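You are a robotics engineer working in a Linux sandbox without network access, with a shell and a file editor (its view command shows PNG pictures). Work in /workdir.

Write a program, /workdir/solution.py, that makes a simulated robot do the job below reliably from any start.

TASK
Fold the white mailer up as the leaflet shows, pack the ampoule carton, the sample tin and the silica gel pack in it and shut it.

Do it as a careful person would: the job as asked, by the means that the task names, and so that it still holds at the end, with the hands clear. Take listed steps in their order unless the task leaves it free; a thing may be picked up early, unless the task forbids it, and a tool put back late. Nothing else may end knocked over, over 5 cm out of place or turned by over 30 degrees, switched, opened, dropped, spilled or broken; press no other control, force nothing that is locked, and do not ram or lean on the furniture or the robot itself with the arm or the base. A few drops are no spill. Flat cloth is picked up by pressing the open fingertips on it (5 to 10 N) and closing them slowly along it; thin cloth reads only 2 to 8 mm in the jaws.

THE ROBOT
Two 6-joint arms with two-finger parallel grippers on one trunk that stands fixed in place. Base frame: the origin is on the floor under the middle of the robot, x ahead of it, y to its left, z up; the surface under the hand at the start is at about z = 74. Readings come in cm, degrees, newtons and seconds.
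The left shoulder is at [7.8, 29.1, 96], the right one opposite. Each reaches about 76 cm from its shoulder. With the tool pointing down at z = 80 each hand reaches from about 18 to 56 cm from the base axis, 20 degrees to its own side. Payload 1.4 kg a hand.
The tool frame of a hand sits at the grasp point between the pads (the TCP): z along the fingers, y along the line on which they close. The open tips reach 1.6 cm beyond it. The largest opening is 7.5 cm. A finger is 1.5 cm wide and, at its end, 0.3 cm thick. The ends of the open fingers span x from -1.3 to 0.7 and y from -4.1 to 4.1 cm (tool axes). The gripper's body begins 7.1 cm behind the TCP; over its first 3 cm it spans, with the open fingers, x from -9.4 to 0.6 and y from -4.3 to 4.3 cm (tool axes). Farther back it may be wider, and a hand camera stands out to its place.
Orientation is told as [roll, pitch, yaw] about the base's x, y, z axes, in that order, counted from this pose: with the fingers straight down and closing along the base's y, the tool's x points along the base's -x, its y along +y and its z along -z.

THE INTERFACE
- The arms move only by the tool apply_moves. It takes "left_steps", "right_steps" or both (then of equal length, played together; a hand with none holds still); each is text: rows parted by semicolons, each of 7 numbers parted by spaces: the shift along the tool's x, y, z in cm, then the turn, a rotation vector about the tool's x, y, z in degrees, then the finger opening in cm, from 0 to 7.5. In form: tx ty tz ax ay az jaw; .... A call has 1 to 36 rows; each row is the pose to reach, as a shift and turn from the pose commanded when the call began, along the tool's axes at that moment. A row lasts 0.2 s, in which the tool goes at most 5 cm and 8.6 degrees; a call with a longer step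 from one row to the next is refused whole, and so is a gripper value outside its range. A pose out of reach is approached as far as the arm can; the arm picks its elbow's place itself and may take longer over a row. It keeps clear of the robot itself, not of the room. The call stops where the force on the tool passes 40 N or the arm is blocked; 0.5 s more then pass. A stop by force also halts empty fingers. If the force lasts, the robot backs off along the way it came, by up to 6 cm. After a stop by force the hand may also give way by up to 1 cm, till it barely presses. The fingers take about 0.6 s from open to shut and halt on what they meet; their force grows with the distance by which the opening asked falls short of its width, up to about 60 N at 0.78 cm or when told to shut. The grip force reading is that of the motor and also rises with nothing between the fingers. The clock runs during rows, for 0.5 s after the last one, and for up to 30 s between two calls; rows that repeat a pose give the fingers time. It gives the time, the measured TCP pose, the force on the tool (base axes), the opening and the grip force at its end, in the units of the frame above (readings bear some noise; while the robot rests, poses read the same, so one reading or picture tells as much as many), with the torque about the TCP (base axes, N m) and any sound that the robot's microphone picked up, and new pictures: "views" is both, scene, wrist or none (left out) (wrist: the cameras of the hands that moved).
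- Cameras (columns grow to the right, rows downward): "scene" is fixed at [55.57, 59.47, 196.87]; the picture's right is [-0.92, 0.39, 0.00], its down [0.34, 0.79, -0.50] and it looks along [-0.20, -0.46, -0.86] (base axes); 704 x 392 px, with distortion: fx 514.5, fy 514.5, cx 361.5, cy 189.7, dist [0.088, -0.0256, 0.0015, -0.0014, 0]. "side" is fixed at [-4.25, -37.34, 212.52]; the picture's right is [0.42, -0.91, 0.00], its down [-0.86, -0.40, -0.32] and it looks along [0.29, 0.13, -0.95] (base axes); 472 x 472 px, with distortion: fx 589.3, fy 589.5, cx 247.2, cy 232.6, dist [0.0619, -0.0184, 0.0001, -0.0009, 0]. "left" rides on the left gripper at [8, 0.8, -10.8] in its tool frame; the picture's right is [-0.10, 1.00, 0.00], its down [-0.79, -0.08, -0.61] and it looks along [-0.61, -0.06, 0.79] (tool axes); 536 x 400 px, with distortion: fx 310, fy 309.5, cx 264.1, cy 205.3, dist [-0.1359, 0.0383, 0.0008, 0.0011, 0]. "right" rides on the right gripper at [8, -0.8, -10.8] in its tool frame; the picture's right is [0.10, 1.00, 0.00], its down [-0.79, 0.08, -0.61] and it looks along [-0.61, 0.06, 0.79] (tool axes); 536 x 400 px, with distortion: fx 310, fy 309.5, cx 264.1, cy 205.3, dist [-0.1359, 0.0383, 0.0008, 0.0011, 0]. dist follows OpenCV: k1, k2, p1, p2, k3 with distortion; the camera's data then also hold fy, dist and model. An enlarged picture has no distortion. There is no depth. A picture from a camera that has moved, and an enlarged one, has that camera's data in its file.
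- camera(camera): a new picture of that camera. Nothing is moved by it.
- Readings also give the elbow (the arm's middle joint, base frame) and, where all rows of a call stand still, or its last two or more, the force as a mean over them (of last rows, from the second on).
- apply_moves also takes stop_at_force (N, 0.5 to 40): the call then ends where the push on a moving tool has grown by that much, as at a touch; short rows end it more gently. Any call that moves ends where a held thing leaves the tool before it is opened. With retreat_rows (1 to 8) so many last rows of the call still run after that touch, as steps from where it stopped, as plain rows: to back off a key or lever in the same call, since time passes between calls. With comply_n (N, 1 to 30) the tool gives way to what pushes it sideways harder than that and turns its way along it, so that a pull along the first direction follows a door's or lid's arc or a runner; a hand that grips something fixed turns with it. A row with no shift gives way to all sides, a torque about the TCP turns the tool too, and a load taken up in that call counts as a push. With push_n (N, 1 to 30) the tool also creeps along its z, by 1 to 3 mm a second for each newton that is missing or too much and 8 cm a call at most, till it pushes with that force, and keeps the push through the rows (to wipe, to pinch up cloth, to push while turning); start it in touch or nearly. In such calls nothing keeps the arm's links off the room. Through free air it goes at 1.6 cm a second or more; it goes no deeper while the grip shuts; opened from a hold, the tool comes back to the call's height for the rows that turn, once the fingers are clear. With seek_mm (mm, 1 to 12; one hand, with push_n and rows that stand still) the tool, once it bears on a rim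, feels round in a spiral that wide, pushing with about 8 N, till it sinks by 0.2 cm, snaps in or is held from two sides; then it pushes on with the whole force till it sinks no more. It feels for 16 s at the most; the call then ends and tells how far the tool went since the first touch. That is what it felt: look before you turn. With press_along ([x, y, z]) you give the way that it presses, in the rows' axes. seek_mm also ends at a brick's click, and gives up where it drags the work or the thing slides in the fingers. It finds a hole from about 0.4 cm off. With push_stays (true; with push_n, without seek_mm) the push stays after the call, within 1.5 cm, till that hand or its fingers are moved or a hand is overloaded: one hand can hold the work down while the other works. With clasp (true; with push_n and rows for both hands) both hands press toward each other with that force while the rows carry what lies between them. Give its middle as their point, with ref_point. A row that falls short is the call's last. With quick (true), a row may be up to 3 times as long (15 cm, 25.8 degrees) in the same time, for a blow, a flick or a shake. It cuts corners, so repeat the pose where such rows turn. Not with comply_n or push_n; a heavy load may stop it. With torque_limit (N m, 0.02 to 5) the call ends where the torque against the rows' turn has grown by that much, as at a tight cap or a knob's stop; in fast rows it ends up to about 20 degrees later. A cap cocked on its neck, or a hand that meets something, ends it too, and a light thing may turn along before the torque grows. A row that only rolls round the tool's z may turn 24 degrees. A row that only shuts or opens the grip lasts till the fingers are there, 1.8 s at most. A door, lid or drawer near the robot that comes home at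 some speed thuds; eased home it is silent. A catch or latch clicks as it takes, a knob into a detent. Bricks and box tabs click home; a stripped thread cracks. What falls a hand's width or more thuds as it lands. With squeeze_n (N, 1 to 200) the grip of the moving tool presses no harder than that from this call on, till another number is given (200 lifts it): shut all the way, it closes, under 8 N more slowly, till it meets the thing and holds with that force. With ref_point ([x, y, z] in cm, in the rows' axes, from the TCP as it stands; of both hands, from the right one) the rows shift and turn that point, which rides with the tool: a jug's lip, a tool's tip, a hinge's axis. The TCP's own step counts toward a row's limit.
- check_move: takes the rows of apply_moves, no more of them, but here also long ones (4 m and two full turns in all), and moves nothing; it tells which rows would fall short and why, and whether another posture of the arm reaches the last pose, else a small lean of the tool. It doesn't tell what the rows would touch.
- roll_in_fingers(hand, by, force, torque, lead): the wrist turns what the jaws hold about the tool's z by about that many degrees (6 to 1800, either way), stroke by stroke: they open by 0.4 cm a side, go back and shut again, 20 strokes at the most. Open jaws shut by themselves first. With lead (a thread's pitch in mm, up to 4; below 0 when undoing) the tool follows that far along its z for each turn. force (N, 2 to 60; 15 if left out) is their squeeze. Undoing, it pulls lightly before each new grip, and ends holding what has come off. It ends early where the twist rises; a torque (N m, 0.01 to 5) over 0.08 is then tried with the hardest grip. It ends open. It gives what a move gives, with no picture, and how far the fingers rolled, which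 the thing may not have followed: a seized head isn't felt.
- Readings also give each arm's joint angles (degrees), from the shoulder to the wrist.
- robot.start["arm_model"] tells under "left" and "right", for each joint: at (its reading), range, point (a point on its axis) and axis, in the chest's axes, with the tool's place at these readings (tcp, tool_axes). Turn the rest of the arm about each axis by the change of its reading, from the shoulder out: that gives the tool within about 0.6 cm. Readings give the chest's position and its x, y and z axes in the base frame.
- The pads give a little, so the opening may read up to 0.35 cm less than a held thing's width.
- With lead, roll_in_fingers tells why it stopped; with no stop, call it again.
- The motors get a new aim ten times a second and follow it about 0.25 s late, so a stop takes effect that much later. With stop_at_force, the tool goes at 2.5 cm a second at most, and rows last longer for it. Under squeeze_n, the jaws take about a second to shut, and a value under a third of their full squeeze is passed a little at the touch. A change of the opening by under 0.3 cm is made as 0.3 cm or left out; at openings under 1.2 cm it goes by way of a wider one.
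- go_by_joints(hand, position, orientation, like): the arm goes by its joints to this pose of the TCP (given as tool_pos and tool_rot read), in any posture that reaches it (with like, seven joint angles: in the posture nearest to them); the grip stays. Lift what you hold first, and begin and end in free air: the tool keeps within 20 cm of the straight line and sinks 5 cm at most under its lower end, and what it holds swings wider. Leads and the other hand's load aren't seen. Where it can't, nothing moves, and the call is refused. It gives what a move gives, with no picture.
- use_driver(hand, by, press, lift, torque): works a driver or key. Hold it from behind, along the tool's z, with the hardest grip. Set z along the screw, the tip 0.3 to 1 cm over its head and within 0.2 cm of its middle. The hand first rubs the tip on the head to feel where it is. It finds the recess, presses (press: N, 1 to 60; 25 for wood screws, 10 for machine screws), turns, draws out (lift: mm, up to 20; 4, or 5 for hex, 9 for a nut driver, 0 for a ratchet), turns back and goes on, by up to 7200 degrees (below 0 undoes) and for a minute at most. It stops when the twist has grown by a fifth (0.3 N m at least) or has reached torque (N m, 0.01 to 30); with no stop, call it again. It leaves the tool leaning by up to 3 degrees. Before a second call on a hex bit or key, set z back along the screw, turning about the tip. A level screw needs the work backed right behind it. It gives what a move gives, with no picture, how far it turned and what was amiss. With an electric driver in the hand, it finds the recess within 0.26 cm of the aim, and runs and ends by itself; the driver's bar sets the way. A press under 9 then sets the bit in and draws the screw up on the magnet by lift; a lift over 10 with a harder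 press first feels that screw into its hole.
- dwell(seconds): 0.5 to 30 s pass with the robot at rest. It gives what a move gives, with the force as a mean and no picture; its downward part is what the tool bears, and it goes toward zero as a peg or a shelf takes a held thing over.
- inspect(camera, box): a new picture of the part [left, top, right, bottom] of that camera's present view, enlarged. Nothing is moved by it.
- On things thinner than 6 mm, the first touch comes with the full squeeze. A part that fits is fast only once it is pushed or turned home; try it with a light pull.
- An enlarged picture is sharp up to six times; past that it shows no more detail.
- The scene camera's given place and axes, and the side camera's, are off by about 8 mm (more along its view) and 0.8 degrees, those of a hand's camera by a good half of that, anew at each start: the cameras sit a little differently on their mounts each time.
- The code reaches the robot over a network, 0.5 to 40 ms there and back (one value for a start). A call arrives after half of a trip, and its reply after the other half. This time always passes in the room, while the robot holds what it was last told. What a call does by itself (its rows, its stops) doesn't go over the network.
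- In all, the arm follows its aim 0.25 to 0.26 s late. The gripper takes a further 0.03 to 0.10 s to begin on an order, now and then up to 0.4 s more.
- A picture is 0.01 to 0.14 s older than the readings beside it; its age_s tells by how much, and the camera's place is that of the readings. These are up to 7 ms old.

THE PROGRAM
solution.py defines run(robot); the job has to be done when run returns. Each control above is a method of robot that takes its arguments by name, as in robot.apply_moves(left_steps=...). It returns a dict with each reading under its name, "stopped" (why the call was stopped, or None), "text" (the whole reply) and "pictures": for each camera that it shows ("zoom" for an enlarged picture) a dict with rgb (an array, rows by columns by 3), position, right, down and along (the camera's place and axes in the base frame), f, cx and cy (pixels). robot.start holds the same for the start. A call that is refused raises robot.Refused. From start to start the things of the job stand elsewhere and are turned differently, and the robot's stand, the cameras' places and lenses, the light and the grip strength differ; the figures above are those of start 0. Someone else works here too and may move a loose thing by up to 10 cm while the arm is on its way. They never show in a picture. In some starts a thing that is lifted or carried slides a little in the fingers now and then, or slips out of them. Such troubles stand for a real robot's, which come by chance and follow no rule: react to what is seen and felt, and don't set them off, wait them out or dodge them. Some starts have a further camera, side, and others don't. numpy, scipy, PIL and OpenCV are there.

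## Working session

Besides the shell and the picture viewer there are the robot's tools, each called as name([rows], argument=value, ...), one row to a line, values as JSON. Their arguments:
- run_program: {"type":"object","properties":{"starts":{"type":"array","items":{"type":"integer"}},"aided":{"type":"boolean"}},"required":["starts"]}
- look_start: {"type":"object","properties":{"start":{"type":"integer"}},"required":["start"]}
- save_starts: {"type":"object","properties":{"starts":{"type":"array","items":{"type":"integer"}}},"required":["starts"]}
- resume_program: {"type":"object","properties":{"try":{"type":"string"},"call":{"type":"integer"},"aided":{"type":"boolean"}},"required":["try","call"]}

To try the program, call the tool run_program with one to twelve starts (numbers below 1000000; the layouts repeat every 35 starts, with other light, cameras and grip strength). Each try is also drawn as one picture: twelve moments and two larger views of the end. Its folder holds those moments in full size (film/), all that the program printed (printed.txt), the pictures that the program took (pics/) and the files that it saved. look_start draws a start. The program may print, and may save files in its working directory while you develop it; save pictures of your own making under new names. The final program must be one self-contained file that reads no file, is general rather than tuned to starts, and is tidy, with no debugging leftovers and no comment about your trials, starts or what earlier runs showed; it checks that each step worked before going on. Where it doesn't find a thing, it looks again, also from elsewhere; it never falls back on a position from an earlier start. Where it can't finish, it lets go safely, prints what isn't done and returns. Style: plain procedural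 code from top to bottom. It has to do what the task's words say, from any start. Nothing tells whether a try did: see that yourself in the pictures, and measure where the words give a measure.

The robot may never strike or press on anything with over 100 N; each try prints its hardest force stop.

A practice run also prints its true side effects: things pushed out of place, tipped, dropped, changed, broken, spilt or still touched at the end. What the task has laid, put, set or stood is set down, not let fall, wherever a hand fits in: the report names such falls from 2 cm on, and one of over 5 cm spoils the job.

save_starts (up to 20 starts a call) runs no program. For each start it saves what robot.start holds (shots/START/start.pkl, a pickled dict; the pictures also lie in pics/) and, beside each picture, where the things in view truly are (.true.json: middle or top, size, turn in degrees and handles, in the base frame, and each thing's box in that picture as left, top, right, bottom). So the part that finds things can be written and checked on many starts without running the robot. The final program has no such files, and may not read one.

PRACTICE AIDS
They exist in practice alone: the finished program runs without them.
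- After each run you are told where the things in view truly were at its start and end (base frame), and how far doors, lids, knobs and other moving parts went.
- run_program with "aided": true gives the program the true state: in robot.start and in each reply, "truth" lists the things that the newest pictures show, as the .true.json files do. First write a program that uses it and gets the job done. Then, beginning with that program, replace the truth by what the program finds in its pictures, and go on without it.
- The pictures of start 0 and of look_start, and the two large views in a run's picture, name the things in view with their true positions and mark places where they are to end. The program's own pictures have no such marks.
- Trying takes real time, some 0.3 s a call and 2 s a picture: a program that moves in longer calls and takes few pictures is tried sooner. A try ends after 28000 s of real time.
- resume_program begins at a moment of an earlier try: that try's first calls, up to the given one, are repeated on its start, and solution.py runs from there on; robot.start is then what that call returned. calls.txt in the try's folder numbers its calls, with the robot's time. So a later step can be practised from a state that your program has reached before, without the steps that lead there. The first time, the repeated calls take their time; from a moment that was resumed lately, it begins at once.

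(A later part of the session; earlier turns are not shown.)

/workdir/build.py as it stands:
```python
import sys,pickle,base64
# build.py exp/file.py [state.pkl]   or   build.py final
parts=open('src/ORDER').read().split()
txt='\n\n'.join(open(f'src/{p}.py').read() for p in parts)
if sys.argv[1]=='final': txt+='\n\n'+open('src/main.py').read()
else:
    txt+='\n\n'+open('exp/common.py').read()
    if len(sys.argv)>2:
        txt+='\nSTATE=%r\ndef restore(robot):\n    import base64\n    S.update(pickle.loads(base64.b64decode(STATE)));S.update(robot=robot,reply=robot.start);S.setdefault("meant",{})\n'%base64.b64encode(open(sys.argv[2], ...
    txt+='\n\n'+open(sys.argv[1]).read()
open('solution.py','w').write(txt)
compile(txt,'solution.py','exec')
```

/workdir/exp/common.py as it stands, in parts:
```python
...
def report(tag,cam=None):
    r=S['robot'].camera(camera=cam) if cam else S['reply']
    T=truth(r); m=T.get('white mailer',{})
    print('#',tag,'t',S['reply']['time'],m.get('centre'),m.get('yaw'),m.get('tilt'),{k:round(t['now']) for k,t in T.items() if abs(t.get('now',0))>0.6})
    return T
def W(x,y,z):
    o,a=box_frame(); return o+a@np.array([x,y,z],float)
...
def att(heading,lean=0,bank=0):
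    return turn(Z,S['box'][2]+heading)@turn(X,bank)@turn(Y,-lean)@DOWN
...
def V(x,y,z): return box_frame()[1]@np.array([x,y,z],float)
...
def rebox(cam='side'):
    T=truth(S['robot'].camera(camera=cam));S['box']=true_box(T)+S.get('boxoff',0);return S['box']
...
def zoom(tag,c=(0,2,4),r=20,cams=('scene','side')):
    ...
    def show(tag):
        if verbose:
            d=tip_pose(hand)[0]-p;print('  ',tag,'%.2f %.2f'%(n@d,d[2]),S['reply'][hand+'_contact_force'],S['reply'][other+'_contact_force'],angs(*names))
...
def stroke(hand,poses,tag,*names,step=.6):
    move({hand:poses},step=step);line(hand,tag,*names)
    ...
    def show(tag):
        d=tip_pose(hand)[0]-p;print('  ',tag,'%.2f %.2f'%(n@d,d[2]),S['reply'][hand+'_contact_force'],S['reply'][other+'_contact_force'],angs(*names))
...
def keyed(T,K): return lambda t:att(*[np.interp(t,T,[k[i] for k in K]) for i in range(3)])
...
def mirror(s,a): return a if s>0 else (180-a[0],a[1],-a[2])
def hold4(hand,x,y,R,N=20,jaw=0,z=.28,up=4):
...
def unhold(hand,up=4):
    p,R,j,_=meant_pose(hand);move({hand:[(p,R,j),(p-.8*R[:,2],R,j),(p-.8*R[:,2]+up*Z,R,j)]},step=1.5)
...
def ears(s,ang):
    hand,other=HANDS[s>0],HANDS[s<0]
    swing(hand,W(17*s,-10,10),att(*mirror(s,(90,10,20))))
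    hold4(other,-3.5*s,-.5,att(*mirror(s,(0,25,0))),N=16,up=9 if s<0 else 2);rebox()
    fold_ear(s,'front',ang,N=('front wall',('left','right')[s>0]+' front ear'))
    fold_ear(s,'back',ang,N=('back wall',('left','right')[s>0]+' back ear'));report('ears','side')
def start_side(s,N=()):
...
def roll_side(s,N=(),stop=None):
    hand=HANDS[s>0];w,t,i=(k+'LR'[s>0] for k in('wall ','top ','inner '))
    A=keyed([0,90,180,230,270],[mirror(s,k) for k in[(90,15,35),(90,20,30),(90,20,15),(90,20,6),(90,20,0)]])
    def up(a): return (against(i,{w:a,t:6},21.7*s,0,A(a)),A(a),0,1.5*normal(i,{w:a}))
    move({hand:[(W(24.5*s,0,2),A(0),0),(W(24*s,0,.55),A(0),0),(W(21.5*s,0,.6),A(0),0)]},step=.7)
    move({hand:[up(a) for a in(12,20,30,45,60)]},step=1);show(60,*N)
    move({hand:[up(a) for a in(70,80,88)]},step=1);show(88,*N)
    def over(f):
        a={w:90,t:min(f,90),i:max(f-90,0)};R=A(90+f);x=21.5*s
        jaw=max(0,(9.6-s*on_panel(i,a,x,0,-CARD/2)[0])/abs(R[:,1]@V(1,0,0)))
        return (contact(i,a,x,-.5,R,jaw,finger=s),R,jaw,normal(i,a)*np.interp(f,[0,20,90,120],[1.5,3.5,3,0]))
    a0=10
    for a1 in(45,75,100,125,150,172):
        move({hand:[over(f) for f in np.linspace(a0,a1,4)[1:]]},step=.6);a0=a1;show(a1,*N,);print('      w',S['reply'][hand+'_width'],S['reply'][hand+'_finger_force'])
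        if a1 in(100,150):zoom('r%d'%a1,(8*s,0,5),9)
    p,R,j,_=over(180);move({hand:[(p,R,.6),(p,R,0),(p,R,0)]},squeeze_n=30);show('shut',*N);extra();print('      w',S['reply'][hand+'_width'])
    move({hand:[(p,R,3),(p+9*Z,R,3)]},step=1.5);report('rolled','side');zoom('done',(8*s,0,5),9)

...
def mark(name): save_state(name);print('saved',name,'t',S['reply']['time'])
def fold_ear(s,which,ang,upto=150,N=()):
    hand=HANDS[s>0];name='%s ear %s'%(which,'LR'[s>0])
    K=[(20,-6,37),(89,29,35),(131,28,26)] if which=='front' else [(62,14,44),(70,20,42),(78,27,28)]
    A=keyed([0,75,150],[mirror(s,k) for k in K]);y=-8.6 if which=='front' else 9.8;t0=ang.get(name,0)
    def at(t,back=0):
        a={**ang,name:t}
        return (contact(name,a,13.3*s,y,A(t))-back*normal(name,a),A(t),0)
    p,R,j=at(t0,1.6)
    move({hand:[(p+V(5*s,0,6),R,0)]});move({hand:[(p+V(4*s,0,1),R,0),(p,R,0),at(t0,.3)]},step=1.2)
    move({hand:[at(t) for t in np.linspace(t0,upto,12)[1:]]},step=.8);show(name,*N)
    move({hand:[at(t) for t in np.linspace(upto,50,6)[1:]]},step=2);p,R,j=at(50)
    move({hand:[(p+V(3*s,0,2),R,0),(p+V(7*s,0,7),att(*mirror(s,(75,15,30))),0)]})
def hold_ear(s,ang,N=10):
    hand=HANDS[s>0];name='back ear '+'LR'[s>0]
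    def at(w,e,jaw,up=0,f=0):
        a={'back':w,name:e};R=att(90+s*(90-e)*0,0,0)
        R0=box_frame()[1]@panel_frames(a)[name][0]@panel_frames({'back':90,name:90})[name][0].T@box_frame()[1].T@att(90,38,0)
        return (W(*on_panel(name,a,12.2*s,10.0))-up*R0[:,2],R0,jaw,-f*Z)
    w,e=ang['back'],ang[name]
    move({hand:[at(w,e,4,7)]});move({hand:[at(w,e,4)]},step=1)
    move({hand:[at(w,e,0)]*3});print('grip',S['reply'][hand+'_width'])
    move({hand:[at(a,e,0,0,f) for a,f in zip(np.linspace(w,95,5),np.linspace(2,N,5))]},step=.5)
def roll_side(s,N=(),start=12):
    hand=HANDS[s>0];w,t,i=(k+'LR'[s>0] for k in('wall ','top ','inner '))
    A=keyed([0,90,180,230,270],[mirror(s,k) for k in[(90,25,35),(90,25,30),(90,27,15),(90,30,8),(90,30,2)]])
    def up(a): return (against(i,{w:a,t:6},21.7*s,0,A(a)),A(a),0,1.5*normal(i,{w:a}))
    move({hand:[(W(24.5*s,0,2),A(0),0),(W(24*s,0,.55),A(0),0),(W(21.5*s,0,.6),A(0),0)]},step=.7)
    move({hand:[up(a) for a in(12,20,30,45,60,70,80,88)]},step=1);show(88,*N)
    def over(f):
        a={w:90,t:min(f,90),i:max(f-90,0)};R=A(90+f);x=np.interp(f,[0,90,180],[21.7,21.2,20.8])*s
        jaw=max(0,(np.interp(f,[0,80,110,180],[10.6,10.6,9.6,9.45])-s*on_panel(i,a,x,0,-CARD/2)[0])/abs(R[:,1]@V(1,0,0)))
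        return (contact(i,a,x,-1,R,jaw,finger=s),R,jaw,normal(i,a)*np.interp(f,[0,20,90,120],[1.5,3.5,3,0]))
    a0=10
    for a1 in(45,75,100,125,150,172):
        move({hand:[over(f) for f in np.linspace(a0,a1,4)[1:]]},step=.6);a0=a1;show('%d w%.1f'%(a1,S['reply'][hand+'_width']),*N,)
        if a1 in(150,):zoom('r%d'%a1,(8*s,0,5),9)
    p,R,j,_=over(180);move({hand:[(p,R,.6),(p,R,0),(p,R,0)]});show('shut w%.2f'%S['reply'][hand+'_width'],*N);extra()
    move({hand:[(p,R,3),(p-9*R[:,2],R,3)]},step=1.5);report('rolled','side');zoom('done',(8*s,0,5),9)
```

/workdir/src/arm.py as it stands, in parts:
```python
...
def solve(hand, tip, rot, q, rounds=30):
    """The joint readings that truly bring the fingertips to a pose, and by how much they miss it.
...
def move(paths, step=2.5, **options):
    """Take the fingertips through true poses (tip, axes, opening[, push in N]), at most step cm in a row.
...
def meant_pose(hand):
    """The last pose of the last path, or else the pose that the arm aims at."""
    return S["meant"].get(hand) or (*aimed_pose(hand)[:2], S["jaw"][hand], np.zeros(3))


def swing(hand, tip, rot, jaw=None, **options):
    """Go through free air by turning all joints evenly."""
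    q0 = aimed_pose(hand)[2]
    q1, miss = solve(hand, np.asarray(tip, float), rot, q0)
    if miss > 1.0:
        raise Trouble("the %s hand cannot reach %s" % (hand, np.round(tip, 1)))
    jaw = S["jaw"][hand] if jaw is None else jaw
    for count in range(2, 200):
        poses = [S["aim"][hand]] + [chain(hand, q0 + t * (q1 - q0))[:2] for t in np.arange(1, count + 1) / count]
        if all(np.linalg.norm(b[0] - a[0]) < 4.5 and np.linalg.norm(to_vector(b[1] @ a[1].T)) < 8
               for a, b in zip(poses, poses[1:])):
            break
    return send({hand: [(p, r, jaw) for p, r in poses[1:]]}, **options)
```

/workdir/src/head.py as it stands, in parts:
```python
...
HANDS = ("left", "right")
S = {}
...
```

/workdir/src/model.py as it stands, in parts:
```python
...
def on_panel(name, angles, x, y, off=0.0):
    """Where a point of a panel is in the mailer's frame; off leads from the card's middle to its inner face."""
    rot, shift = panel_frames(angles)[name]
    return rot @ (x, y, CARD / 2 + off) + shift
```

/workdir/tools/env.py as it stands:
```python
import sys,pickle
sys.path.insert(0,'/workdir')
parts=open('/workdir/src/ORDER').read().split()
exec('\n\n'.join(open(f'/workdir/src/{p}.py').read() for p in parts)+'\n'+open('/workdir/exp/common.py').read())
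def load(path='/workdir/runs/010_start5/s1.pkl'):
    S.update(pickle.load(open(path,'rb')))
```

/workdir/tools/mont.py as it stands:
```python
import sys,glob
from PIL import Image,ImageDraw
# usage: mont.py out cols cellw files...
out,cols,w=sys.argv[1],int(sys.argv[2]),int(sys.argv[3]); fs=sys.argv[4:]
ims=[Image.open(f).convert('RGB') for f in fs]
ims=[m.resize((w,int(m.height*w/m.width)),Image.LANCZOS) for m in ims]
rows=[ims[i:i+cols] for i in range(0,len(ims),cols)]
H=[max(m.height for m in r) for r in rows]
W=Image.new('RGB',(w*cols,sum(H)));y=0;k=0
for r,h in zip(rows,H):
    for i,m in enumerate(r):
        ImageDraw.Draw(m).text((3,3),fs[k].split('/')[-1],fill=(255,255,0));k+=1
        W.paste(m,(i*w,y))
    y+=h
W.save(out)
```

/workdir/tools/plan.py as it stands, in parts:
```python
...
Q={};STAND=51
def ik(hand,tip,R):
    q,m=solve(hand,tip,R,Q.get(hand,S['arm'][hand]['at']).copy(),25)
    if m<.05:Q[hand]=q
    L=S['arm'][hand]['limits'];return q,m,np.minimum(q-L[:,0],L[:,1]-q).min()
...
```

resume_program(try="runs/047_start5", call=174, aided=true)

```text
start 5: the program ran to its end; ended at 358 s after 31 calls; force stops 0; side effects: sp box right back ear is still touched; sp box right dust is still touched; picture: runs/048_start5/film.png
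truly, at the start (base frame, cm): white mailer middle [35.9, -1.4, 74.1], turned -77.0 degrees; ampoule carton middle [27.2, 26.9, 74.8], turned 8.0 degrees; white mailer inside top [36.3, -1.3, 74.3], turned -77.0 degrees; sample tin middle [35.2, 38.1, 74.8], turned -43.0 degrees; silica gel pack middle [27.6, -31.3, 74.8], turned 17.0 degrees; white mailer left inner wall middle [31.5, 17.9, 74.1], turned to 0.0 degrees (shut 90.0, open 0.0); white mailer left wall top middle [32.3, 14.4, 74.1], turned to 0.0 degrees (shut 90.0, open 0.0); white mailer front wall middle [27.0, -3.4, 74.1], turned to 0.0 degrees (shut 90.0, open 0.0); white mailer left back ear middle [42.1, 12.0, 74.1], turned to 0.0 degrees (shut 90.0, open 0.0); white mailer right front ear middle [29.7, -14.7, 74.1], turned to -0.0 degrees (shut 90.0, open 0.0); white mailer left outer wall middle [33.1, 10.9, 74.1], turned to -0.0 degrees (shut 90.0, open 0.0); white mailer left front ear middle [24.5, 8.0, 74.1], turned to -0.0 degrees (shut 90.0, open 0.0); white mailer right outer wall middle [38.7, -13.6, 74.1], turned to -0.0 degrees (shut 90.0, open 0.0); white mailer left lid wing middle [51.3, 13.0, 74.1], turned to 0.0 degrees (shut 90.0, open 0.0); white mailer right wall top middle [39.5, -17.1, 74.1], turned to 0.0 degrees (shut 90.0, open 0.0); white mailer back wall middle [44.8, 0.7, 74.1], turned to -0.0 degrees (shut 90.0, open 0.0)
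truly, at the end (base frame, cm): white mailer middle [41.8, -0.7, 74.1], turned -90.0 degrees; ampoule carton middle [27.2, 26.9, 74.8], turned 8.0 degrees; white mailer inside top [42.2, -0.7, 74.3], turned -90.0 degrees; sample tin middle [35.2, 38.1, 74.8], turned -43.0 degrees; silica gel pack middle [27.6, -31.3, 74.8], turned 17.0 degrees; white mailer right back ear middle [45.3, -10.6, 77.2], turned to 67.5 degrees (shut 90.0, open 0.0); white mailer right outer wall middle [41.9, -13.3, 74.2], turned to 0.3 degrees (shut 90.0, open 0.0); white mailer right front ear middle [37.6, -10.5, 77.8], turned to 72.4 degrees (shut 90.0, open 0.0); white mailer right wall top middle [41.9, -16.9, 74.2], turned to 0.2 degrees (shut 90.0, open 0.0); white mailer right lid wing middle [47.2, -11.2, 86.4], turned to -2.8 degrees (shut 90.0, open 0.0); white mailer left front ear middle [37.5, 9.0, 77.8], turned to 74.0 degrees (shut 90.0, open 0.0); white mailer right inner wall middle [41.9, -20.4, 74.2], turned to -0.0 degrees (shut 90.0, open 0.0); white mailer front wall middle [35.1, -0.7, 77.3], turned to 75.7 degrees (shut 90.0, open 0.0); white mailer back wall middle [47.7, -0.6, 77.4], turned to 90.6 degrees (shut 90.0, open 0.0); white mailer left lid wing middle [45.5, 9.5, 86.3], turned to 36.5 degrees (shut 90.0, open 0.0); white mailer lid middle [47.0, -0.6, 86.4], turned to 5.6 degrees (shut 90.0, open 0.0)
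truly, parts that move: white mailer left inner wall turns from 90 (shut) to 0 (open) degrees: 0 at the start, -1.7 to 0 on the way, -1.7 at the end; white mailer left wall top turns from 90 (shut) to 0 (open) degrees: 0 at the start, 0 to 3.7 on the way, 3.7 at the end; white mailer front wall turns from 90 (shut) to 0 (open) degrees: 0 at the start, 0 to 79.7 on the way, 75.7 at the end; white mailer left back ear turns from 90 (shut) to 0 (open) degrees: 0 at the start, 0 to 70.9 on the way, 70.6 at the end; white mailer right front ear turns from 90 (shut) to 0 (open) degrees: -0 at the start, -29 to 142.9 on the way, 72.4 at the end; white mailer left outer wall turns from 90 (shut) to 0 (open) degrees: -0 at the start, -0 to 1.2 on the way, 0.2 at the end; white mailer left front ear turns from 90 (shut) to 0 (open) degrees: -0 at the start, -0 to 93.1 on the way, 74 at the end; white mailer right outer wall turns from 90 (shut) to 0 (open) degrees: -0 at the start, -0 to 0.6 on the way, 0.3 at the end
grip 0.22
# held t 320.2 [40.4, -0.9, 74.2] -82.0 0 {'right back ear': 73, 'right front ear': 73, 'right lid wing': -1, 'left lid wing': 36, 'back wall': 90, 'front wall': 77, 'lid': 6}
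   held l [-19.8  -0.   12. ] [-1  1 -1] r [10.3  2.3  3.5] [ 3 -1 10] | 40.4 -0.9 -82.0 
saved s6 t 320.2
   first l [-15.8  -0.3   9.1] [ 0  0 -2] r [10.   1.9  3.5] [3 0 6] - 4 -2 74 71 - - | 40.2 -0.9 -81.0 
# set t 335.8 [40.2, -0.9, 74.2] -81.0 0 {'right back ear': 74, 'right front ear': 73, 'left inner wall': -2, 'right lid wing': -1, 'left wall top': 4, 'back wall': 90, 'front wall': 77}
saved s7 t 335.8
   88 l [-9.3 -0.1 12.8] [-2 -1  0] r [10.4  1.9  3.5] [0 1 7] - - - 74 71 - 90 | 40.2 -0.9 -81.0 
   45 w5.6 l [-8.  -1.2 10. ] [-1  1  1] r [10.4  1.9  3.5] [0 0 7] - - - 74 71 - 90 | 40.2 -0.9 -81.0 
   75 w6.9 l [-7.6 -1.2  7.2] [-1 -1  1] r [10.4  1.9  3.5] [1 0 8] 0 - - 74 71 77 - | 40.2 -0.9 -81.0 
   100 w6.1 l [-7.4 -1.3  5.2] [-3 -1  1] r [10.4  1.9  3.5] [-1  1  8] 0 - - 75 71 77 - | 40.2 -0.9 -81.0 
   125 w4.8 l [-7.6 -0.2  4.3] [-3 -2  9] r [10.5  1.9  3.4] [1 0 8] 0 - - 82 71 77 - | 40.7 -0.6 -85.0 
   150 w3.2 l [-8.2  0.   3.4] [-4 -4 10] r [10.5  1.9  3.5] [0 0 6] 0 - - 88 71 77 - | 41.3 -0.3 -88.0 
   172 w1.7 l [-9.   0.1  3.1] [-5 -5 10] r [10.5  1.9  3.4] [ 1 -1  7] 0 4 - 93 71 76 - | 41.6 -0.3 -90.0 
   shut w0.25 l [-9.6  0.1  3. ] [-6 -4  8] r [10.9  2.   3.5] [2 3 5] 0 4 - 81 71 76 - | 41.8 -0.7 -89.0 
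# rolled t 357.4 [41.8, -0.7, 74.1] -90.0 0 {'right back ear': 68, 'right front ear': 72, 'right lid wing': -3, 'left front ear': 74, 'front wall': 76, 'back wall': 91, 'left lid wing': 36, 'lid': 6}
```

```bash
cd /workdir && python3 - <<'E'
s=open('exp/common.py').read()
s=s.replace("""zip(np.linspace(w,95,5),np.linspace(2,N,5))]},step=.5)
""","""zip(np.linspace(w,93,5),np.linspace(2,8,5))]},step=.5)
    p,R,j,push=meant_pose(hand)
    for want in(.7*N,N):
        miss=want*Z-S['reply'][hand+'_contact_force'];miss[:2]*=.6;push=push-miss
        move({hand:[(p,R,j,push)]},step=.3)
""")
s=s.replace("""    move({hand:[(W(24.5*s,0,2),A(0),0),(W(24*s,0,.55),A(0),0),(W(21.5*s,0,.6),A(0),0)]},step=.7)
    move({hand:[up(a) for a in(12,20,30,45,60,70,80,88)]},step=1);show(88,*N)
    def over(f):
        a={w:90,t:min(f,90),i:max(f-90,0)};R=A(90+f);x=np.interp""","""    if start<20:
        move({hand:[(W(24.5*s,0,2),A(0),0),(W(24*s,0,.55),A(0),0),(W(21.5*s,0,.6),A(0),0)]},step=.7)
        move({hand:[up(a) for a in(12,20,30,45,60,70,80,88)]},step=1);show(88,*N)
        move({hand:[(W(7.5*s,0,11.5),A(90),0)]},step=.6);show(88,*N)
        move({hand:[up(a) for a in(80,60,40,25)]},step=2);move({hand:[(W(25*s,0,9),A(0),0)]});report('side set','side');return
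    move({hand:[up(a) for a in(25,35,45,60,70,80,88)]},step=1);show(88,*N)
    def over(f):
        a={w:90,t:min(f,90),i:max(f-90,0)};R=A(90+f);x=np.interp""")
s=s.replace("""move({hand:[(p,R,3),(p-9*R[:,2],R,3)]},step=1.5);report('rolled'""","""move({hand:[(p,R,3)]});move({hand:[(p-9*R[:,2],R,3)]},step=1.5);report('rolled'""")
open('exp/common.py','w').write(s)
E
cat > exp/h2.py <<'E'
@guarded
def run():
    N=['right '+k for k in('outer wall','wall top','inner wall','front ear','back ear')]+['front wall','back wall']
    hold4('left',-3.5,-.5,att(0,25,0),N=20,up=1.3);rebox()
    start_side(1,N);roll_side(1,N)
    unhold('left',10);mark('s6')
    hold_ear(-1,{'back':53,'back ear L':71},20);report('held','side');show('held');rebox();mark('s7')
    roll_side(1,N,30)
E
python3 build.py exp/h2.py runs/047_start5/s5.pkl
```

```text
(no output)
```

resume_program(try="runs/047_start5", call=174, aided=true)

```text
start 5: the program ran to its end; ended at 374 s after 42 calls; force stops 0; side effects: sp box left back ear is still touched; sp box right inner is still touched; sp box left dust is still touched; picture: runs/049_start5/film.png
truly, at the start (base frame, cm): white mailer middle [35.9, -1.4, 74.1], turned -77.0 degrees; ampoule carton middle [27.2, 26.9, 74.8], turned 8.0 degrees; white mailer inside top [36.3, -1.3, 74.3], turned -77.0 degrees; sample tin middle [35.2, 38.1, 74.8], turned -43.0 degrees; silica gel pack middle [27.6, -31.3, 74.8], turned 17.0 degrees; white mailer left inner wall middle [31.5, 17.9, 74.1], turned to 0.0 degrees (shut 90.0, open 0.0); white mailer left wall top middle [32.3, 14.4, 74.1], turned to 0.0 degrees (shut 90.0, open 0.0); white mailer front wall middle [27.0, -3.4, 74.1], turned to 0.0 degrees (shut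 90.0, open 0.0); white mailer left back ear middle [42.1, 12.0, 74.1], turned to 0.0 degrees (shut 90.0, open 0.0); white mailer right front ear middle [29.7, -14.7, 74.1], turned to -0.0 degrees (shut 90.0, open 0.0); white mailer left outer wall middle [33.1, 10.9, 74.1], turned to -0.0 degrees (shut 90.0, open 0.0); white mailer left front ear middle [24.5, 8.0, 74.1], turned to -0.0 degrees (shut 90.0, open 0.0); white mailer right outer wall middle [38.7, -13.6, 74.1], turned to -0.0 degrees (shut 90.0, open 0.0); white mailer left lid wing middle [51.3, 13.0, 74.1], turned to 0.0 degrees (shut 90.0, open 0.0); white mailer right wall top middle [39.5, -17.1, 74.1], turned to 0.0 degrees (shut 90.0, open 0.0); white mailer back wall middle [44.8, 0.7, 74.1], turned to -0.0 degrees (shut 90.0, open 0.0)
truly, at the end (base frame, cm): white mailer middle [40.7, -2.5, 74.3], turned -82.0 degrees; ampoule carton middle [27.2, 26.9, 74.8], turned 8.0 degrees; white mailer inside top [41.1, -2.5, 74.4], turned -82.0 degrees; sample tin middle [35.2, 38.1, 74.8], turned -43.0 degrees; silica gel pack middle [27.6, -31.3, 74.8], turned 17.0 degrees; white mailer left back ear middle [43.6, 7.9, 78.0], turned to 69.3 degrees (shut 90.0, open 0.0); white mailer right inner wall middle [42.1, -11.8, 81.1], turned to 72.7 degrees (shut 90.0, open 0.0); white mailer right wall top middle [42.6, -14.9, 80.2], turned to 35.5 degrees (shut 90.0, open 0.0); white mailer right front ear middle [38.0, -12.6, 77.8], turned to 79.8 degrees (shut 90.0, open 0.0); white mailer left outer wall middle [38.9, 9.9, 74.4], turned to 0.6 degrees (shut 90.0, open 0.0); white mailer left front ear middle [35.1, 6.4, 78.0], turned to 73.5 degrees (shut 90.0, open 0.0); white mailer right outer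 wall middle [42.4, -13.4, 77.0], turned to 61.1 degrees (shut 90.0, open 0.0); white mailer left wall top middle [38.4, 13.5, 74.5], turned to 0.0 degrees (shut 90.0, open 0.0); white mailer left lid wing middle [45.9, 7.7, 86.7], turned to 57.4 degrees (shut 90.0, open 0.0); white mailer right back ear middle [46.3, -11.3, 77.8], turned to 79.5 degrees (shut 90.0, open 0.0); white mailer left inner wall middle [37.8, 16.9, 74.6], turned to -0.0 degrees (shut 90.0, open 0.0)
truly, parts that move: white mailer left inner wall turns from 90 (shut) to 0 (open) degrees: 0 at the start, 0 to 0 on the way, -0 at the end; white mailer left wall top turns from 90 (shut) to 0 (open) degrees: 0 at the start, 0 to 0 on the way, 0 at the end; white mailer front wall turns from 90 (shut) to 0 (open) degrees: 0 at the start, 0 to 77 on the way, 75.3 at the end; white mailer left back ear turns from 90 (shut) to 0 (open) degrees: 0 at the start, 0 to 70.9 on the way, 69.3 at the end; white mailer right front ear turns from 90 (shut) to 0 (open) degrees: -0 at the start, -0 to 93.1 on the way, 79.8 at the end; white mailer left outer wall turns from 90 (shut) to 0 (open) degrees: -0 at the start, -0 to 3.8 on the way, 0.6 at the end; white mailer left front ear turns from 90 (shut) to 0 (open) degrees: -0 at the start, -0 to 74 on the way, 73.5 at the end; white mailer right outer wall turns from 90 (shut) to 0 (open) degrees: -0 at the start, -0 to 90 on the way, 61.1 at the end
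   first l [-3.5 -0.7  0.3] [-5  0 17] r [15.9 -0.2  9.2] [ 0  0 -1] 0 10 -2 73 70 77 53 | 40.5 -0.9 -84.0 
# set t 325.6 [40.5, -0.9, 74.1] -84.0 0 {'left front ear': 74, 'right inner wall': -2, 'front wall': 77, 'left back ear': 71, 'right wall top': 10, 'back wall': 53, 'right front ear': 73}
   88 l [-3.7 -0.6  0.2] [-1 -1 19] r [ 9.6 -0.1 12.5] [ 1 -1 -1] 74 26 8 84 79 75 53 | 40.6 -0.8 -84.0 
   88 l [-3.7 -0.6  0.2] [-1  0 18] r [ 7.6  0.1 11.6] [ 1 -1  2] 86 26 8 88 87 75 53 | 40.6 -0.8 -84.0 
# side set t 339.3 [40.6, -0.8, 74.1] -84.0 0 {'left front ear': 74, 'front wall': 75, 'left back ear': 71, 'right inner wall': 1, 'back wall': 53, 'right wall top': 14, 'right front ear': 73, 'right back ear': 70}
saved s6 t 342.1
grip 3.32
# held t 353.5 [41.4, -2.3, 74.2] -75.0 0 {'left back ear': 65, 'left front ear': 74, 'left lid wing': 58, 'right inner wall': 1, 'right wall top': 13, 'back wall': 73, 'lid': 6, 'front wall': 75}
   held l [-9.8  2.7  3.8] [-3 -3 19] r [25.   0.1  9. ] [ 1  0 -1] | 41.4 -2.3 -75.0 
saved s7 t 353.5
   88 l [-10.8   3.7   3.8] [-2 -2 17] r [ 9.5 -0.2 12.5] [ 2 -1 -1] 81 19 4 86 - - - | 41.4 -2.3 -75.0 
   45 w5.6 l [-10.7   3.8   3.8] [-2 -3 17] r [ 7.7 -1.2 10.2] [ 0 -1  2] 90 35 14 92 92 - - | 41.4 -2.3 -76.0 
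   75 w6.9 l [-10.7   3.8   3.8] [-2 -1 16] r [ 7.1 -1.1  7.5] [0 0 2] 88 61 18 93 94 - - | 41.4 -2.3 -76.0 
   100 w6.1 l [-10.7   3.8   3.8] [-2 -2 18] r [ 7.  -1.1  5.7] [ 1 -1  4] 88 56 48 91 92 74 - | 41.4 -2.3 -76.0 
   125 w4.6 l [-10.7   3.8   3.8] [-1 -2 16] r [ 7.3 -0.8  4.3] [ 3 -3  9] 90 43 84 93 93 74 - | 41.4 -2.3 -76.0 
   150 w3.4 l [-10.7   3.8   3.8] [-1 -1 13] r [ 7.8 -0.9  3.8] [ 5 -9 28] 89 33 106 90 89 74 - | 41.4 -2.2 -76.0 
   172 w3.1 l [-10.7   3.9   3.8] [-1 -3 11] r [ 8.1 -0.9  3.4] [  2 -14  32] 90 31 111 90 89 75 - | 41.5 -2.2 -76.0 
   shut w3.07 l [-10.7   3.9   3.8] [-1 -2  9] r [ 8.2 -0.9  3.4] [  0 -11  29] 90 31 112 90 89 75 - | 41.5 -2.2 -76.0 
!! stopped in row 5 (right hand): the held thing left the tool; the commanded pose is now the measured one []
[('run', 878), ('run', 943), ('roll_side', 928), ('move', 280), ('send', 247)] stopped
   end l [-9.6  4.2  4.4] [0 0 2] r [ 9.  -4.   7.9] [0 1 0] | 40.7 -2.5 -82.0 1
# end t 373.6 [40.7, -2.5, 74.3] -82.0 1 {'left back ear': 69, 'right inner wall': 73, 'right wall top': 36, 'right front ear': 80, 'left front ear': 74, 'right outer wall': 61, 'left lid wing': 57, 'right back ear': 80}
```

```bash
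cd /workdir && python3 tools/mont.py tmp/m.png 1 1200 runs/049_start5/z_r150.png
```

```text
(no output)
```

View /workdir/tmp/m.png

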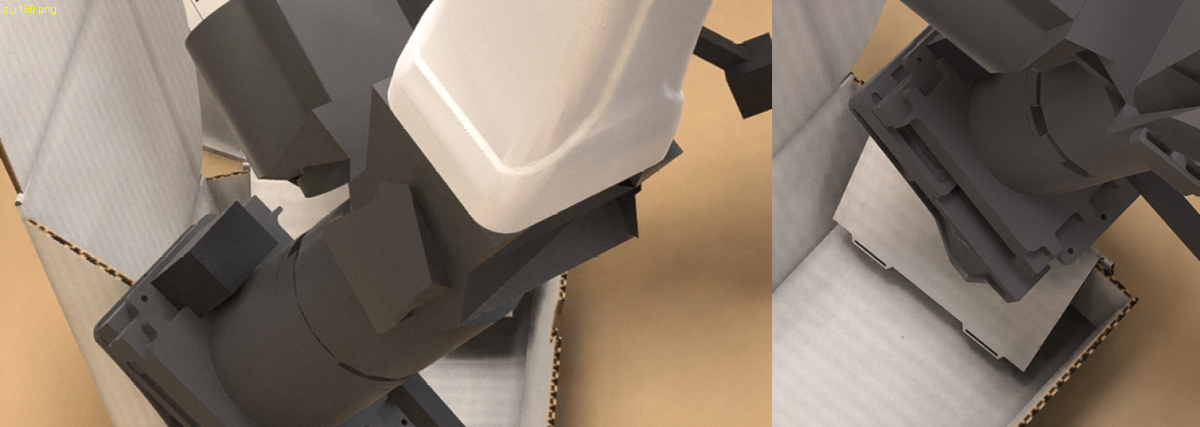

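```bash
cd /workdir
cat > tmp/p2.py <<'E'
exec(open('/workdir/tools/plan.py').read())
print(S['arm']['right']['limits'].T)
for box in([38,0,-90],[38,0,-82],[38,3,-90],[41,0,-90],[38,-3,-90]):
    S['box']=np.array(box,float);o=[]
    for a in[(0,0,0),(0,-15,0),(0,-25,0),(0,-15,-15),(0,-15,15),(180,10,0),(180,0,0)]:
        Q['right']=np.array(S['arm']['right']['at']);
        for h in np.linspace(110,a[0],6): q,m,mg=ik('right',W(10.3,0,5.5),att(h,a[1],a[2]))
        o.append('%s %.0f %.1f'%(a,q[-1],m))
    print(box,*o,sep=' | ')
E
python3 tmp/p2.py
```

```text
[[-148.  -88.    2.  -88.    2. -118.]
 [ 173.  118.  175.   88.  178.  118.]]
[38, 0, -90] | (0, 0, 0) 116 0.0 | (0, -15, 0) 109 0.0 | (0, -25, 0) 106 0.0 | (0, -15, -15) 107 0.0 | (0, -15, 15) 111 0.0 | (180, 10, 0) -57 0.0 | (180, 0, 0) -53 0.0
[38, 0, -82] | (0, 0, 0) 107 0.0 | (0, -15, 0) 100 0.0 | (0, -25, 0) 96 0.0 | (0, -15, -15) 99 0.0 | (0, -15, 15) 101 0.0 | (180, 10, 0) -66 0.0 | (180, 0, 0) -62 0.0
[38, 3, -90] | (0, 0, 0) 116 0.2 | (0, -15, 0) 114 0.0 | (0, -25, 0) 111 0.0 | (0, -15, -15) 111 0.0 | (0, -15, 15) 116 0.0 | (180, 10, 0) -53 0.0 | (180, 0, 0) -50 0.0
[41, 0, -90] | (0, 0, 0) 114 0.0 | (0, -15, 0) 108 0.0 | (0, -25, 0) 104 0.0 | (0, -15, -15) 106 0.0 | (0, -15, 15) 109 0.0 | (180, 10, 0) -59 0.0 | (180, 0, 0) -56 0.0
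[38, -3, -90] | (0, 0, 0) 111 0.0 | (0, -15, 0) 104 0.0 | (0, -25, 0) 100 0.0 | (0, -15, -15) 102 0.0 | (0, -15, 15) 106 0.0 | (180, 10, 0) -61 0.0 | (180, 0, 0) -57 0.0
```

```bash
cd /workdir && python3 - <<'E'
s=open('exp/common.py').read()
s=s.replace("""A=keyed([0,75,150],[mirror(s,k) for k in K]);y=-8.6 if which=='front' else 9.8;t0=ang.get(name,0)
    def at(t,back=0):
        a={**ang,name:t}
""","""A=keyed([0,75,150],[mirror(s,k) for k in K]);t0=ang.get(name,0)
    def at(t,back=0):
        a={**ang,name:t};y=np.interp(t,[70,140],[9.8,7.8])*(-1 if which=='front' else 1)
""")
open('exp/common.py','w').write(s)
E
cat >> exp/common.py <<'E'
def press(hand,N,first=.65):
    p,R,j,push=meant_pose(hand)
    for want in(first*N,N):
        miss=want*Z-S['reply'][hand+'_contact_force'];miss[:2]*=.6;push=push-miss
        move({hand:[(p,R,j,push)]},step=.3)
def hold_ears(s,ang,N=18):
    hand=HANDS[s>0];R=att(*mirror(s,(0,-22,0)));k='LR'[s>0]
    def at(t,up=0,f=0):
        a={**ang,'front':ang['front']+t*(91-ang['front']),'back':ang['back']+t*(91-ang['back'])}
        pf,pb=on_panel('front ear '+k,a,13.3*s,-11.3),on_panel('back ear '+k,a,13.3*s,11.3)
        return (W(*(pf+pb)/2)+.67*R[:,0]+up*Z,R,min(7.5,pb[1]-pf[1]-.3),-f*Z)
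    swing(hand,*at(0,6)[:3]);move({hand:[at(0,.8)]})
    move({hand:[at(0,0,2),at(0,0,6)]},step=.3);show('landed','front wall','back wall')
    move({hand:[at(t,0,8) for t in np.linspace(0,1,9)[1:]]},step=.3);show('closed %.1f'%S['reply'][hand+'_width'],'front wall','back wall')
    press(hand,N)
E
cat > exp/h3.py <<'E'
@guarded
def run():
    p,R,j,_=meant_pose('right');move({'right':[(p+V(3,-1,8),R,0)]})
    ang={'front':71,'back':66}
    unhold('left',2);ears(1,ang);unhold('left',10);ears(-1,ang);mark('s4')
    N=['left '+k for k in('outer wall','wall top','inner wall','front ear','back ear')]+['front wall','back wall']
    start_side(-1,N);roll_side(-1,N);unhold('right',10);T=report('before','side');rebox();mark('s5')
    g=lambda k,d:T[k]['now'] if k in T else d
    hold_ears(1,{'front':g('front wall',68),'back':g('back wall',63),'front ear R':g('right front ear',72),'back ear R':g('right back ear',72)})
    report('held','side');show('held');rebox();mark('s6');zoom('held',(9,0,5),9)
    roll_side(-1,N,30)
E
python3 build.py exp/h3.py runs/041_start5/s3.pkl
```

```text
(no output)
```

resume_program(try="runs/041_start5", call=130, aided=true)

```text
start 5: the program ran to its end; ended at 321 s after 56 calls; force stops 0; side effects: none; picture: runs/050_start5/film.png
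truly, at the start (base frame, cm): white mailer middle [35.9, -1.4, 74.1], turned -77.0 degrees; ampoule carton middle [27.2, 26.9, 74.8], turned 8.0 degrees; white mailer inside top [36.3, -1.3, 74.3], turned -77.0 degrees; sample tin middle [35.2, 38.1, 74.8], turned -43.0 degrees; silica gel pack middle [27.6, -31.3, 74.8], turned 17.0 degrees; white mailer left inner wall middle [31.5, 17.9, 74.1], turned to 0.0 degrees (shut 90.0, open 0.0); white mailer left wall top middle [32.3, 14.4, 74.1], turned to 0.0 degrees (shut 90.0, open 0.0); white mailer front wall middle [27.0, -3.4, 74.1], turned to 0.0 degrees (shut 90.0, open 0.0); white mailer left back ear middle [42.1, 12.0, 74.1], turned to 0.0 degrees (shut 90.0, open 0.0); white mailer right front ear middle [29.7, -14.7, 74.1], turned to -0.0 degrees (shut 90.0, open 0.0); white mailer left outer wall middle [33.1, 10.9, 74.1], turned to -0.0 degrees (shut 90.0, open 0.0); white mailer left front ear middle [24.5, 8.0, 74.1], turned to -0.0 degrees (shut 90.0, open 0.0); white mailer right outer wall middle [38.7, -13.6, 74.1], turned to -0.0 degrees (shut 90.0, open 0.0); white mailer left lid wing middle [51.3, 13.0, 74.1], turned to 0.0 degrees (shut 90.0, open 0.0); white mailer right wall top middle [39.5, -17.1, 74.1], turned to 0.0 degrees (shut 90.0, open 0.0); white mailer back wall middle [44.8, 0.7, 74.1], turned to -0.0 degrees (shut 90.0, open 0.0)
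truly, at the end (base frame, cm): white mailer middle [40.6, -0.9, 74.1], turned -85.0 degrees; ampoule carton middle [27.2, 26.9, 74.8], turned 8.0 degrees; white mailer inside top [41.0, -0.9, 74.3], turned -85.0 degrees; sample tin middle [35.2, 38.1, 74.8], turned -43.0 degrees; silica gel pack middle [27.6, -31.3, 74.8], turned 17.0 degrees; white mailer left inner wall middle [39.2, 15.7, 81.3], turned to 1.4 degrees (shut 90.0, open 0.0); white mailer right front ear middle [36.3, -11.1, 78.1], turned to 72.5 degrees (shut 90.0, open 0.0); white mailer right back ear middle [46.7, -10.3, 78.1], turned to 71.9 degrees (shut 90.0, open 0.0); white mailer front wall middle [33.2, -1.6, 77.0], turned to 62.9 degrees (shut 90.0, open 0.0); white mailer left wall top middle [39.4, 13.6, 78.5], turned to 14.9 degrees (shut 90.0, open 0.0); white mailer lid middle [51.9, 0.0, 85.1], turned to 6.9 degrees (shut 90.0, open 0.0); white mailer back wall middle [48.1, -0.3, 77.0], turned to 60.0 degrees (shut 90.0, open 0.0); white mailer right lid wing middle [52.8, -10.6, 85.1], turned to 0.1 degrees (shut 90.0, open 0.0); white mailer right outer wall middle [41.6, -13.5, 74.2], turned to 0.0 degrees (shut 90.0, open 0.0); white mailer left outer wall middle [39.6, 10.9, 76.2], turned to 38.3 degrees (shut 90.0, open 0.0); white mailer left front ear middle [34.7, 8.4, 78.1], turned to 72.6 degrees (shut 90.0, open 0.0)
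truly, parts that move: white mailer left inner wall turns from 90 (shut) to 0 (open) degrees: 0 at the start, -2.5 to 8.8 on the way, 1.4 at the end; white mailer left wall top turns from 90 (shut) to 0 (open) degrees: 0 at the start, 0 to 29.2 on the way, 14.9 at the end; white mailer front wall turns from 90 (shut) to 0 (open) degrees: 0 at the start, 0 to 71.1 on the way, 62.9 at the end; white mailer left back ear turns from 90 (shut) to 0 (open) degrees: 0 at the start, -1.2 to 140.1 on the way, 70.1 at the end; white mailer right front ear turns from 90 (shut) to 0 (open) degrees: -0 at the start, -1.3 to 143.3 on the way, 72.5 at the end; white mailer left outer wall turns from 90 (shut) to 0 (open) degrees: -0 at the start, -0 to 83.4 on the way, 38.3 at the end; white mailer left front ear turns from 90 (shut) to 0 (open) degrees: -0 at the start, -1.4 to 143.1 on the way, 72.6 at the end; white mailer right outer wall turns from 90 (shut) to 0 (open) degrees: -0 at the start, -0 to -0 on the way, 0 at the end
   front ear R l [-4.2 -1.3  0.3] [ 0  0 14] r [ 5.8 -3.6  2.9] [1 1 2] 69 143 | 40.5 -0.9 -85.0 
   back ear R l [-4.2 -1.3  0.3] [ 0  0 14] r [5.7 4.2 3. ] [ 1 -2  0] 59 143 | 40.5 -0.9 -85.0 
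# ears t 246.7 [40.5, -0.9, 74.1] -85.0 0 {'front wall': 64, 'left front ear': -1, 'back wall': 58, 'left back ear': -1, 'right back ear': 72}
   front ear L l [-5.7 -3.5  2.9] [-2 -2  1] r [ 3.6 -0.6  0.4] [ 1 -2 15] 68 143 | 40.5 -0.9 -85.0 
   back ear L l [-5.5  4.2  2.8] [-2 -2  1] r [ 3.6 -0.6  0.4] [ 2 -1 16] 60 140 | 40.6 -0.9 -85.0 
# ears t 288.9 [40.6, -0.9, 74.1] -85.0 0 {'right front ear': 73, 'front wall': 63, 'right back ear': 72, 'back wall': 60, 'left lid wing': 36, 'left back ear': 70, 'left front ear': 73}
saved s4 t 288.9
   first l [-15.8  -0.2   9.1] [ 0  0 -1] r [ 3.4 -0.7  0.4] [ 4  0 17] 0 7 -2 73 70 63 60 | 40.6 -0.9 -85.0 
# set t 304.6 [40.6, -0.9, 74.1] -85.0 0 {'left inner wall': -2, 'right front ear': 72, 'front wall': 63, 'right back ear': 72, 'back wall': 60, 'left wall top': 7, 'left front ear': 73, 'left back ear': 70}
   88 l [-9.5 -0.  12.7] [-2 -1  1] r [ 3.6 -0.6  0.4] [ 2  0 16] 72 29 9 80 79 63 60 | 40.6 -0.9 -85.0 
   88 l [-7.6 -0.  11.6] [-2 -1  3] r [ 3.6 -0.6  0.4] [ 1 -2 15] 83 28 8 86 86 63 60 | 40.6 -0.9 -85.0 
# side set t 318.2 [40.6, -0.9, 74.1] -85.0 0 {'right front ear': 72, 'front wall': 63, 'right back ear': 72, 'back wall': 60, 'left inner wall': 1, 'left wall top': 15, 'left front ear': 73, 'left back ear': 70}
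# before t 321.0 [40.6, -0.9, 74.1] -85.0 0 {'left inner wall': 1, 'right front ear': 72, 'right back ear': 72, 'front wall': 63, 'left wall top': 15, 'lid': 7, 'back wall': 60, 'left outer wall': 38, 'left front ear': 73}
saved s5 t 321.0
[('run', 878), ('run', 959), ('hold_ears', 940), ('swing', 296)] the right hand cannot reach [ 41.8 -11.1  87.1]
   end l [-25.   -0.1   8.8] [ 0  0 -1] r [ 3.7 -0.6 10.8] [ 0 -1 -1] | 40.6 -0.9 -85.0 
# end t 321.0 [40.6, -0.9, 74.1] -85.0 0 {'left inner wall': 1, 'right front ear': 72, 'right back ear': 72, 'front wall': 63, 'left wall top': 15, 'lid': 7, 'back wall': 60, 'left outer wall': 38, 'left front ear': 73}
```

```bash
cd /workdir && python3 - <<'E'
s=open('src/arm.py').read()
s=s.replace("""    q1, miss = solve(hand, np.asarray(tip, float), rot, q0)
""","""    for roll in (q0[5], 90, -90):
        q1, miss = solve(hand, np.asarray(tip, float), rot, np.r_[q0[:5], roll])
        if miss < 0.05:
            break
""")
open('src/arm.py','w').write(s)
s=open('exp/common.py').read()
s=s.replace("""        pf,pb=on_panel('front ear '+k,a,13.3*s,-11.3),on_panel('back ear '+k,a,13.3*s,11.3)
""","""        pf,pb=on_panel('front ear '+k,a,r*s,-12+(r-12.05)*.56),on_panel('back ear '+k,a,r*s,12-(r-12.05)*.56)
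""").replace("def hold_ears(s,ang,N=18):","def hold_ears(s,ang,N=18,r=13.3):")
open('exp/common.py','w').write(s)
E
grep -n " 321.0 " runs/050_start5/calls.txt; cat > exp/h3.py <<'E'
@guarded
def run():
    N=['left '+k for k in('outer wall','wall top','inner wall','front ear','back ear')]+['front wall','back wall']
    hold_ears(1,{'front':63,'back':60,'front ear R':72,'back ear R':72},r=14)
    report('held','side');show('held');rebox();mark('s6');zoom('held',(9,0,5),9)
    roll_side(-1,N,30)
E
python3 build.py exp/h3.py runs/050_start5/s5.pkl
```

```text
181:181 321.0 s apply_moves
```

resume_program(try="runs/050_start5", call=183, aided=true)

```text
start 5: the program ran to its end; ended at 352 s after 25 calls; force stops 0; side effects: sp box right front ear is still touched; sp box left inner is still touched; picture: runs/051_start5/film.png
truly, at the start (base frame, cm): white mailer middle [35.9, -1.4, 74.1], turned -77.0 degrees; ampoule carton middle [27.2, 26.9, 74.8], turned 8.0 degrees; white mailer inside top [36.3, -1.3, 74.3], turned -77.0 degrees; sample tin middle [35.2, 38.1, 74.8], turned -43.0 degrees; silica gel pack middle [27.6, -31.3, 74.8], turned 17.0 degrees; white mailer left inner wall middle [31.5, 17.9, 74.1], turned to 0.0 degrees (shut 90.0, open 0.0); white mailer left wall top middle [32.3, 14.4, 74.1], turned to 0.0 degrees (shut 90.0, open 0.0); white mailer front wall middle [27.0, -3.4, 74.1], turned to 0.0 degrees (shut 90.0, open 0.0); white mailer left back ear middle [42.1, 12.0, 74.1], turned to 0.0 degrees (shut 90.0, open 0.0); white mailer right front ear middle [29.7, -14.7, 74.1], turned to -0.0 degrees (shut 90.0, open 0.0); white mailer left outer wall middle [33.1, 10.9, 74.1], turned to -0.0 degrees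 (shut 90.0, open 0.0); white mailer left front ear middle [24.5, 8.0, 74.1], turned to -0.0 degrees (shut 90.0, open 0.0); white mailer right outer wall middle [38.7, -13.6, 74.1], turned to -0.0 degrees (shut 90.0, open 0.0); white mailer left lid wing middle [51.3, 13.0, 74.1], turned to 0.0 degrees (shut 90.0, open 0.0); white mailer right wall top middle [39.5, -17.1, 74.1], turned to 0.0 degrees (shut 90.0, open 0.0); white mailer back wall middle [44.8, 0.7, 74.1], turned to -0.0 degrees (shut 90.0, open 0.0)
truly, at the end (base frame, cm): white mailer middle [40.9, -5.1, 74.2], turned -83.0 degrees; ampoule carton middle [27.2, 26.9, 74.8], turned 8.0 degrees; white mailer inside top [41.3, -5.1, 74.4], turned -83.0 degrees; sample tin middle [35.2, 38.1, 74.8], turned -43.0 degrees; silica gel pack middle [27.6, -31.3, 74.8], turned 17.0 degrees; white mailer right front ear middle [36.5, -14.5, 78.3], turned to 95.1 degrees (shut 90.0, open 0.0); white mailer right outer wall middle [42.4, -17.6, 74.2], turned to 0.0 degrees (shut 90.0, open 0.0); white mailer left inner wall middle [39.7, 6.3, 84.3], turned to 1.4 degrees (shut 90.0, open 0.0); white mailer right wall top middle [42.8, -21.2, 74.2], turned to 0.2 degrees (shut 90.0, open 0.0); white mailer right back ear middle [48.1, -14.3, 78.1], turned to 68.1 degrees (shut 90.0, open 0.0); white mailer left wall top middle [39.7, 6.2, 80.7], turned to 15.4 degrees (shut 90.0, open 0.0); white mailer left front ear middle [34.4, 3.5, 78.3], turned to 83.1 degrees (shut 90.0, open 0.0); white mailer right inner wall middle [43.3, -24.7, 74.2], turned to -0.0 degrees (shut 90.0, open 0.0); white mailer left outer wall middle [39.8, 5.2, 77.3], turned to 71.5 degrees (shut 90.0, open 0.0); white mailer front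 wall middle [33.3, -6.0, 77.0], turned to 55.1 degrees (shut 90.0, open 0.0); white mailer back wall middle [48.9, -4.2, 76.7], turned to 50.9 degrees (shut 90.0, open 0.0)
truly, parts that move: white mailer left inner wall turns from 90 (shut) to 0 (open) degrees: 0 at the start, -2.5 to 8.8 on the way, 1.4 at the end; white mailer left wall top turns from 90 (shut) to 0 (open) degrees: 0 at the start, 0 to 29.2 on the way, 15.4 at the end; white mailer front wall turns from 90 (shut) to 0 (open) degrees: 0 at the start, 0 to 71.5 on the way, 55.1 at the end; white mailer left back ear turns from 90 (shut) to 0 (open) degrees: 0 at the start, -1.2 to 156.1 on the way, 83.8 at the end; white mailer right front ear turns from 90 (shut) to 0 (open) degrees: -0 at the start, -1.3 to 143.3 on the way, 95.1 at the end; white mailer left outer wall turns from 90 (shut) to 0 (open) degrees: -0 at the start, -0 to 118.5 on the way, 71.5 at the end; white mailer left front ear turns from 90 (shut) to 0 (open) degrees: -0 at the start, -1.4 to 158.2 on the way, 83.1 at the end; white mailer right outer wall turns from 90 (shut) to 0 (open) degrees: -0 at the start, -0 to 0.8 on the way, 0 at the end
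   landed l [-25.   -0.1   8.8] [-1  0 -1] r [10.2  0.2  6.8] [ 1 -1  4] 65 60 | 40.6 -0.9 -85.0 
   closed 1.9 l [-25.   -0.1   8.8] [0 0 0] r [10.8 -0.2  4.4] [-1  0  0] 72 60 | 40.5 -0.8 -86.0 
# held t 333.8 [40.5, -0.8, 74.1] -86.0 0 {'right front ear': 66, 'right back ear': 68, 'left inner wall': 1, 'left wall top': 15, 'front wall': 72, 'left outer wall': 38, 'back wall': 60}
   held l [-25.   -0.1   8.8] [ 0  1 -1] r [13.7 -1.3  1.4] [-1 -1  0] | 40.5 -0.8 -86.0 
saved s6 t 333.8
   88 l [-9.5 -0.  12.6] [-2 -2  1] r [13.9 -1.2  1.3] [ 0  1 -2] 63 19 3 77 - 68 - | 40.7 -4.5 -84.0 4
   45 w5.6 l [-8.  -1.4  9.9] [-2 -1  2] r [14.  -1.2  1.2] [0 0 0] 77 22 5 83 82 63 - | 40.5 -5.3 -80.0 
   75 w6.8 l [-7.7 -1.3  7.3] [-3 -1  1] r [14.  -1.2  1.2] [ 1  0 -1] 88 19 3 88 88 63 - | 40.5 -5.7 -80.0 
   100 w6.0 l [-6.  -0.9  6.2] [-2 -4 11] r [14.  -1.2  1.2] [1 1 0] 101 20 2 116 112 62 - | 40.6 -5.9 -80.0 
   125 w4.9 l [-4.2 -0.   5.7] [ 0 -5 15] r [14.  -1.1  1.2] [ 0  0 -1] 112 28 1 152 146 60 - | 41.1 -5.9 -82.0 
   150 w3.2 l [-3.6  0.5  5.1] [ 2 -5 17] r [14.  -1.1  1.2] [0 1 0] 118 14 1 158 156 51 - | 41.4 -5.8 -83.0 
   172 w1.6 l [-8.5 -1.   2.3] [-1 -1  0] r [14.  -1.1  1.2] [0 0 0] 80 14 0 83 83 52 - | 41.3 -5.5 -84.0 
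   shut w0.00 l [-8.9 -1.   2.3] [0 0 0] r [14.  -1.1  1.2] [ 1  1 -1] 79 14 1 83 82 53 - | 41.3 -5.4 -84.0 
# rolled t 352.2 [40.9, -5.1, 74.2] -83.0 1 {'right front ear': 95, 'left inner wall': 1, 'right back ear': 68, 'left wall top': 15, 'left front ear': 83, 'left outer wall': 72, 'front wall': 55, 'back wall': 51}
```

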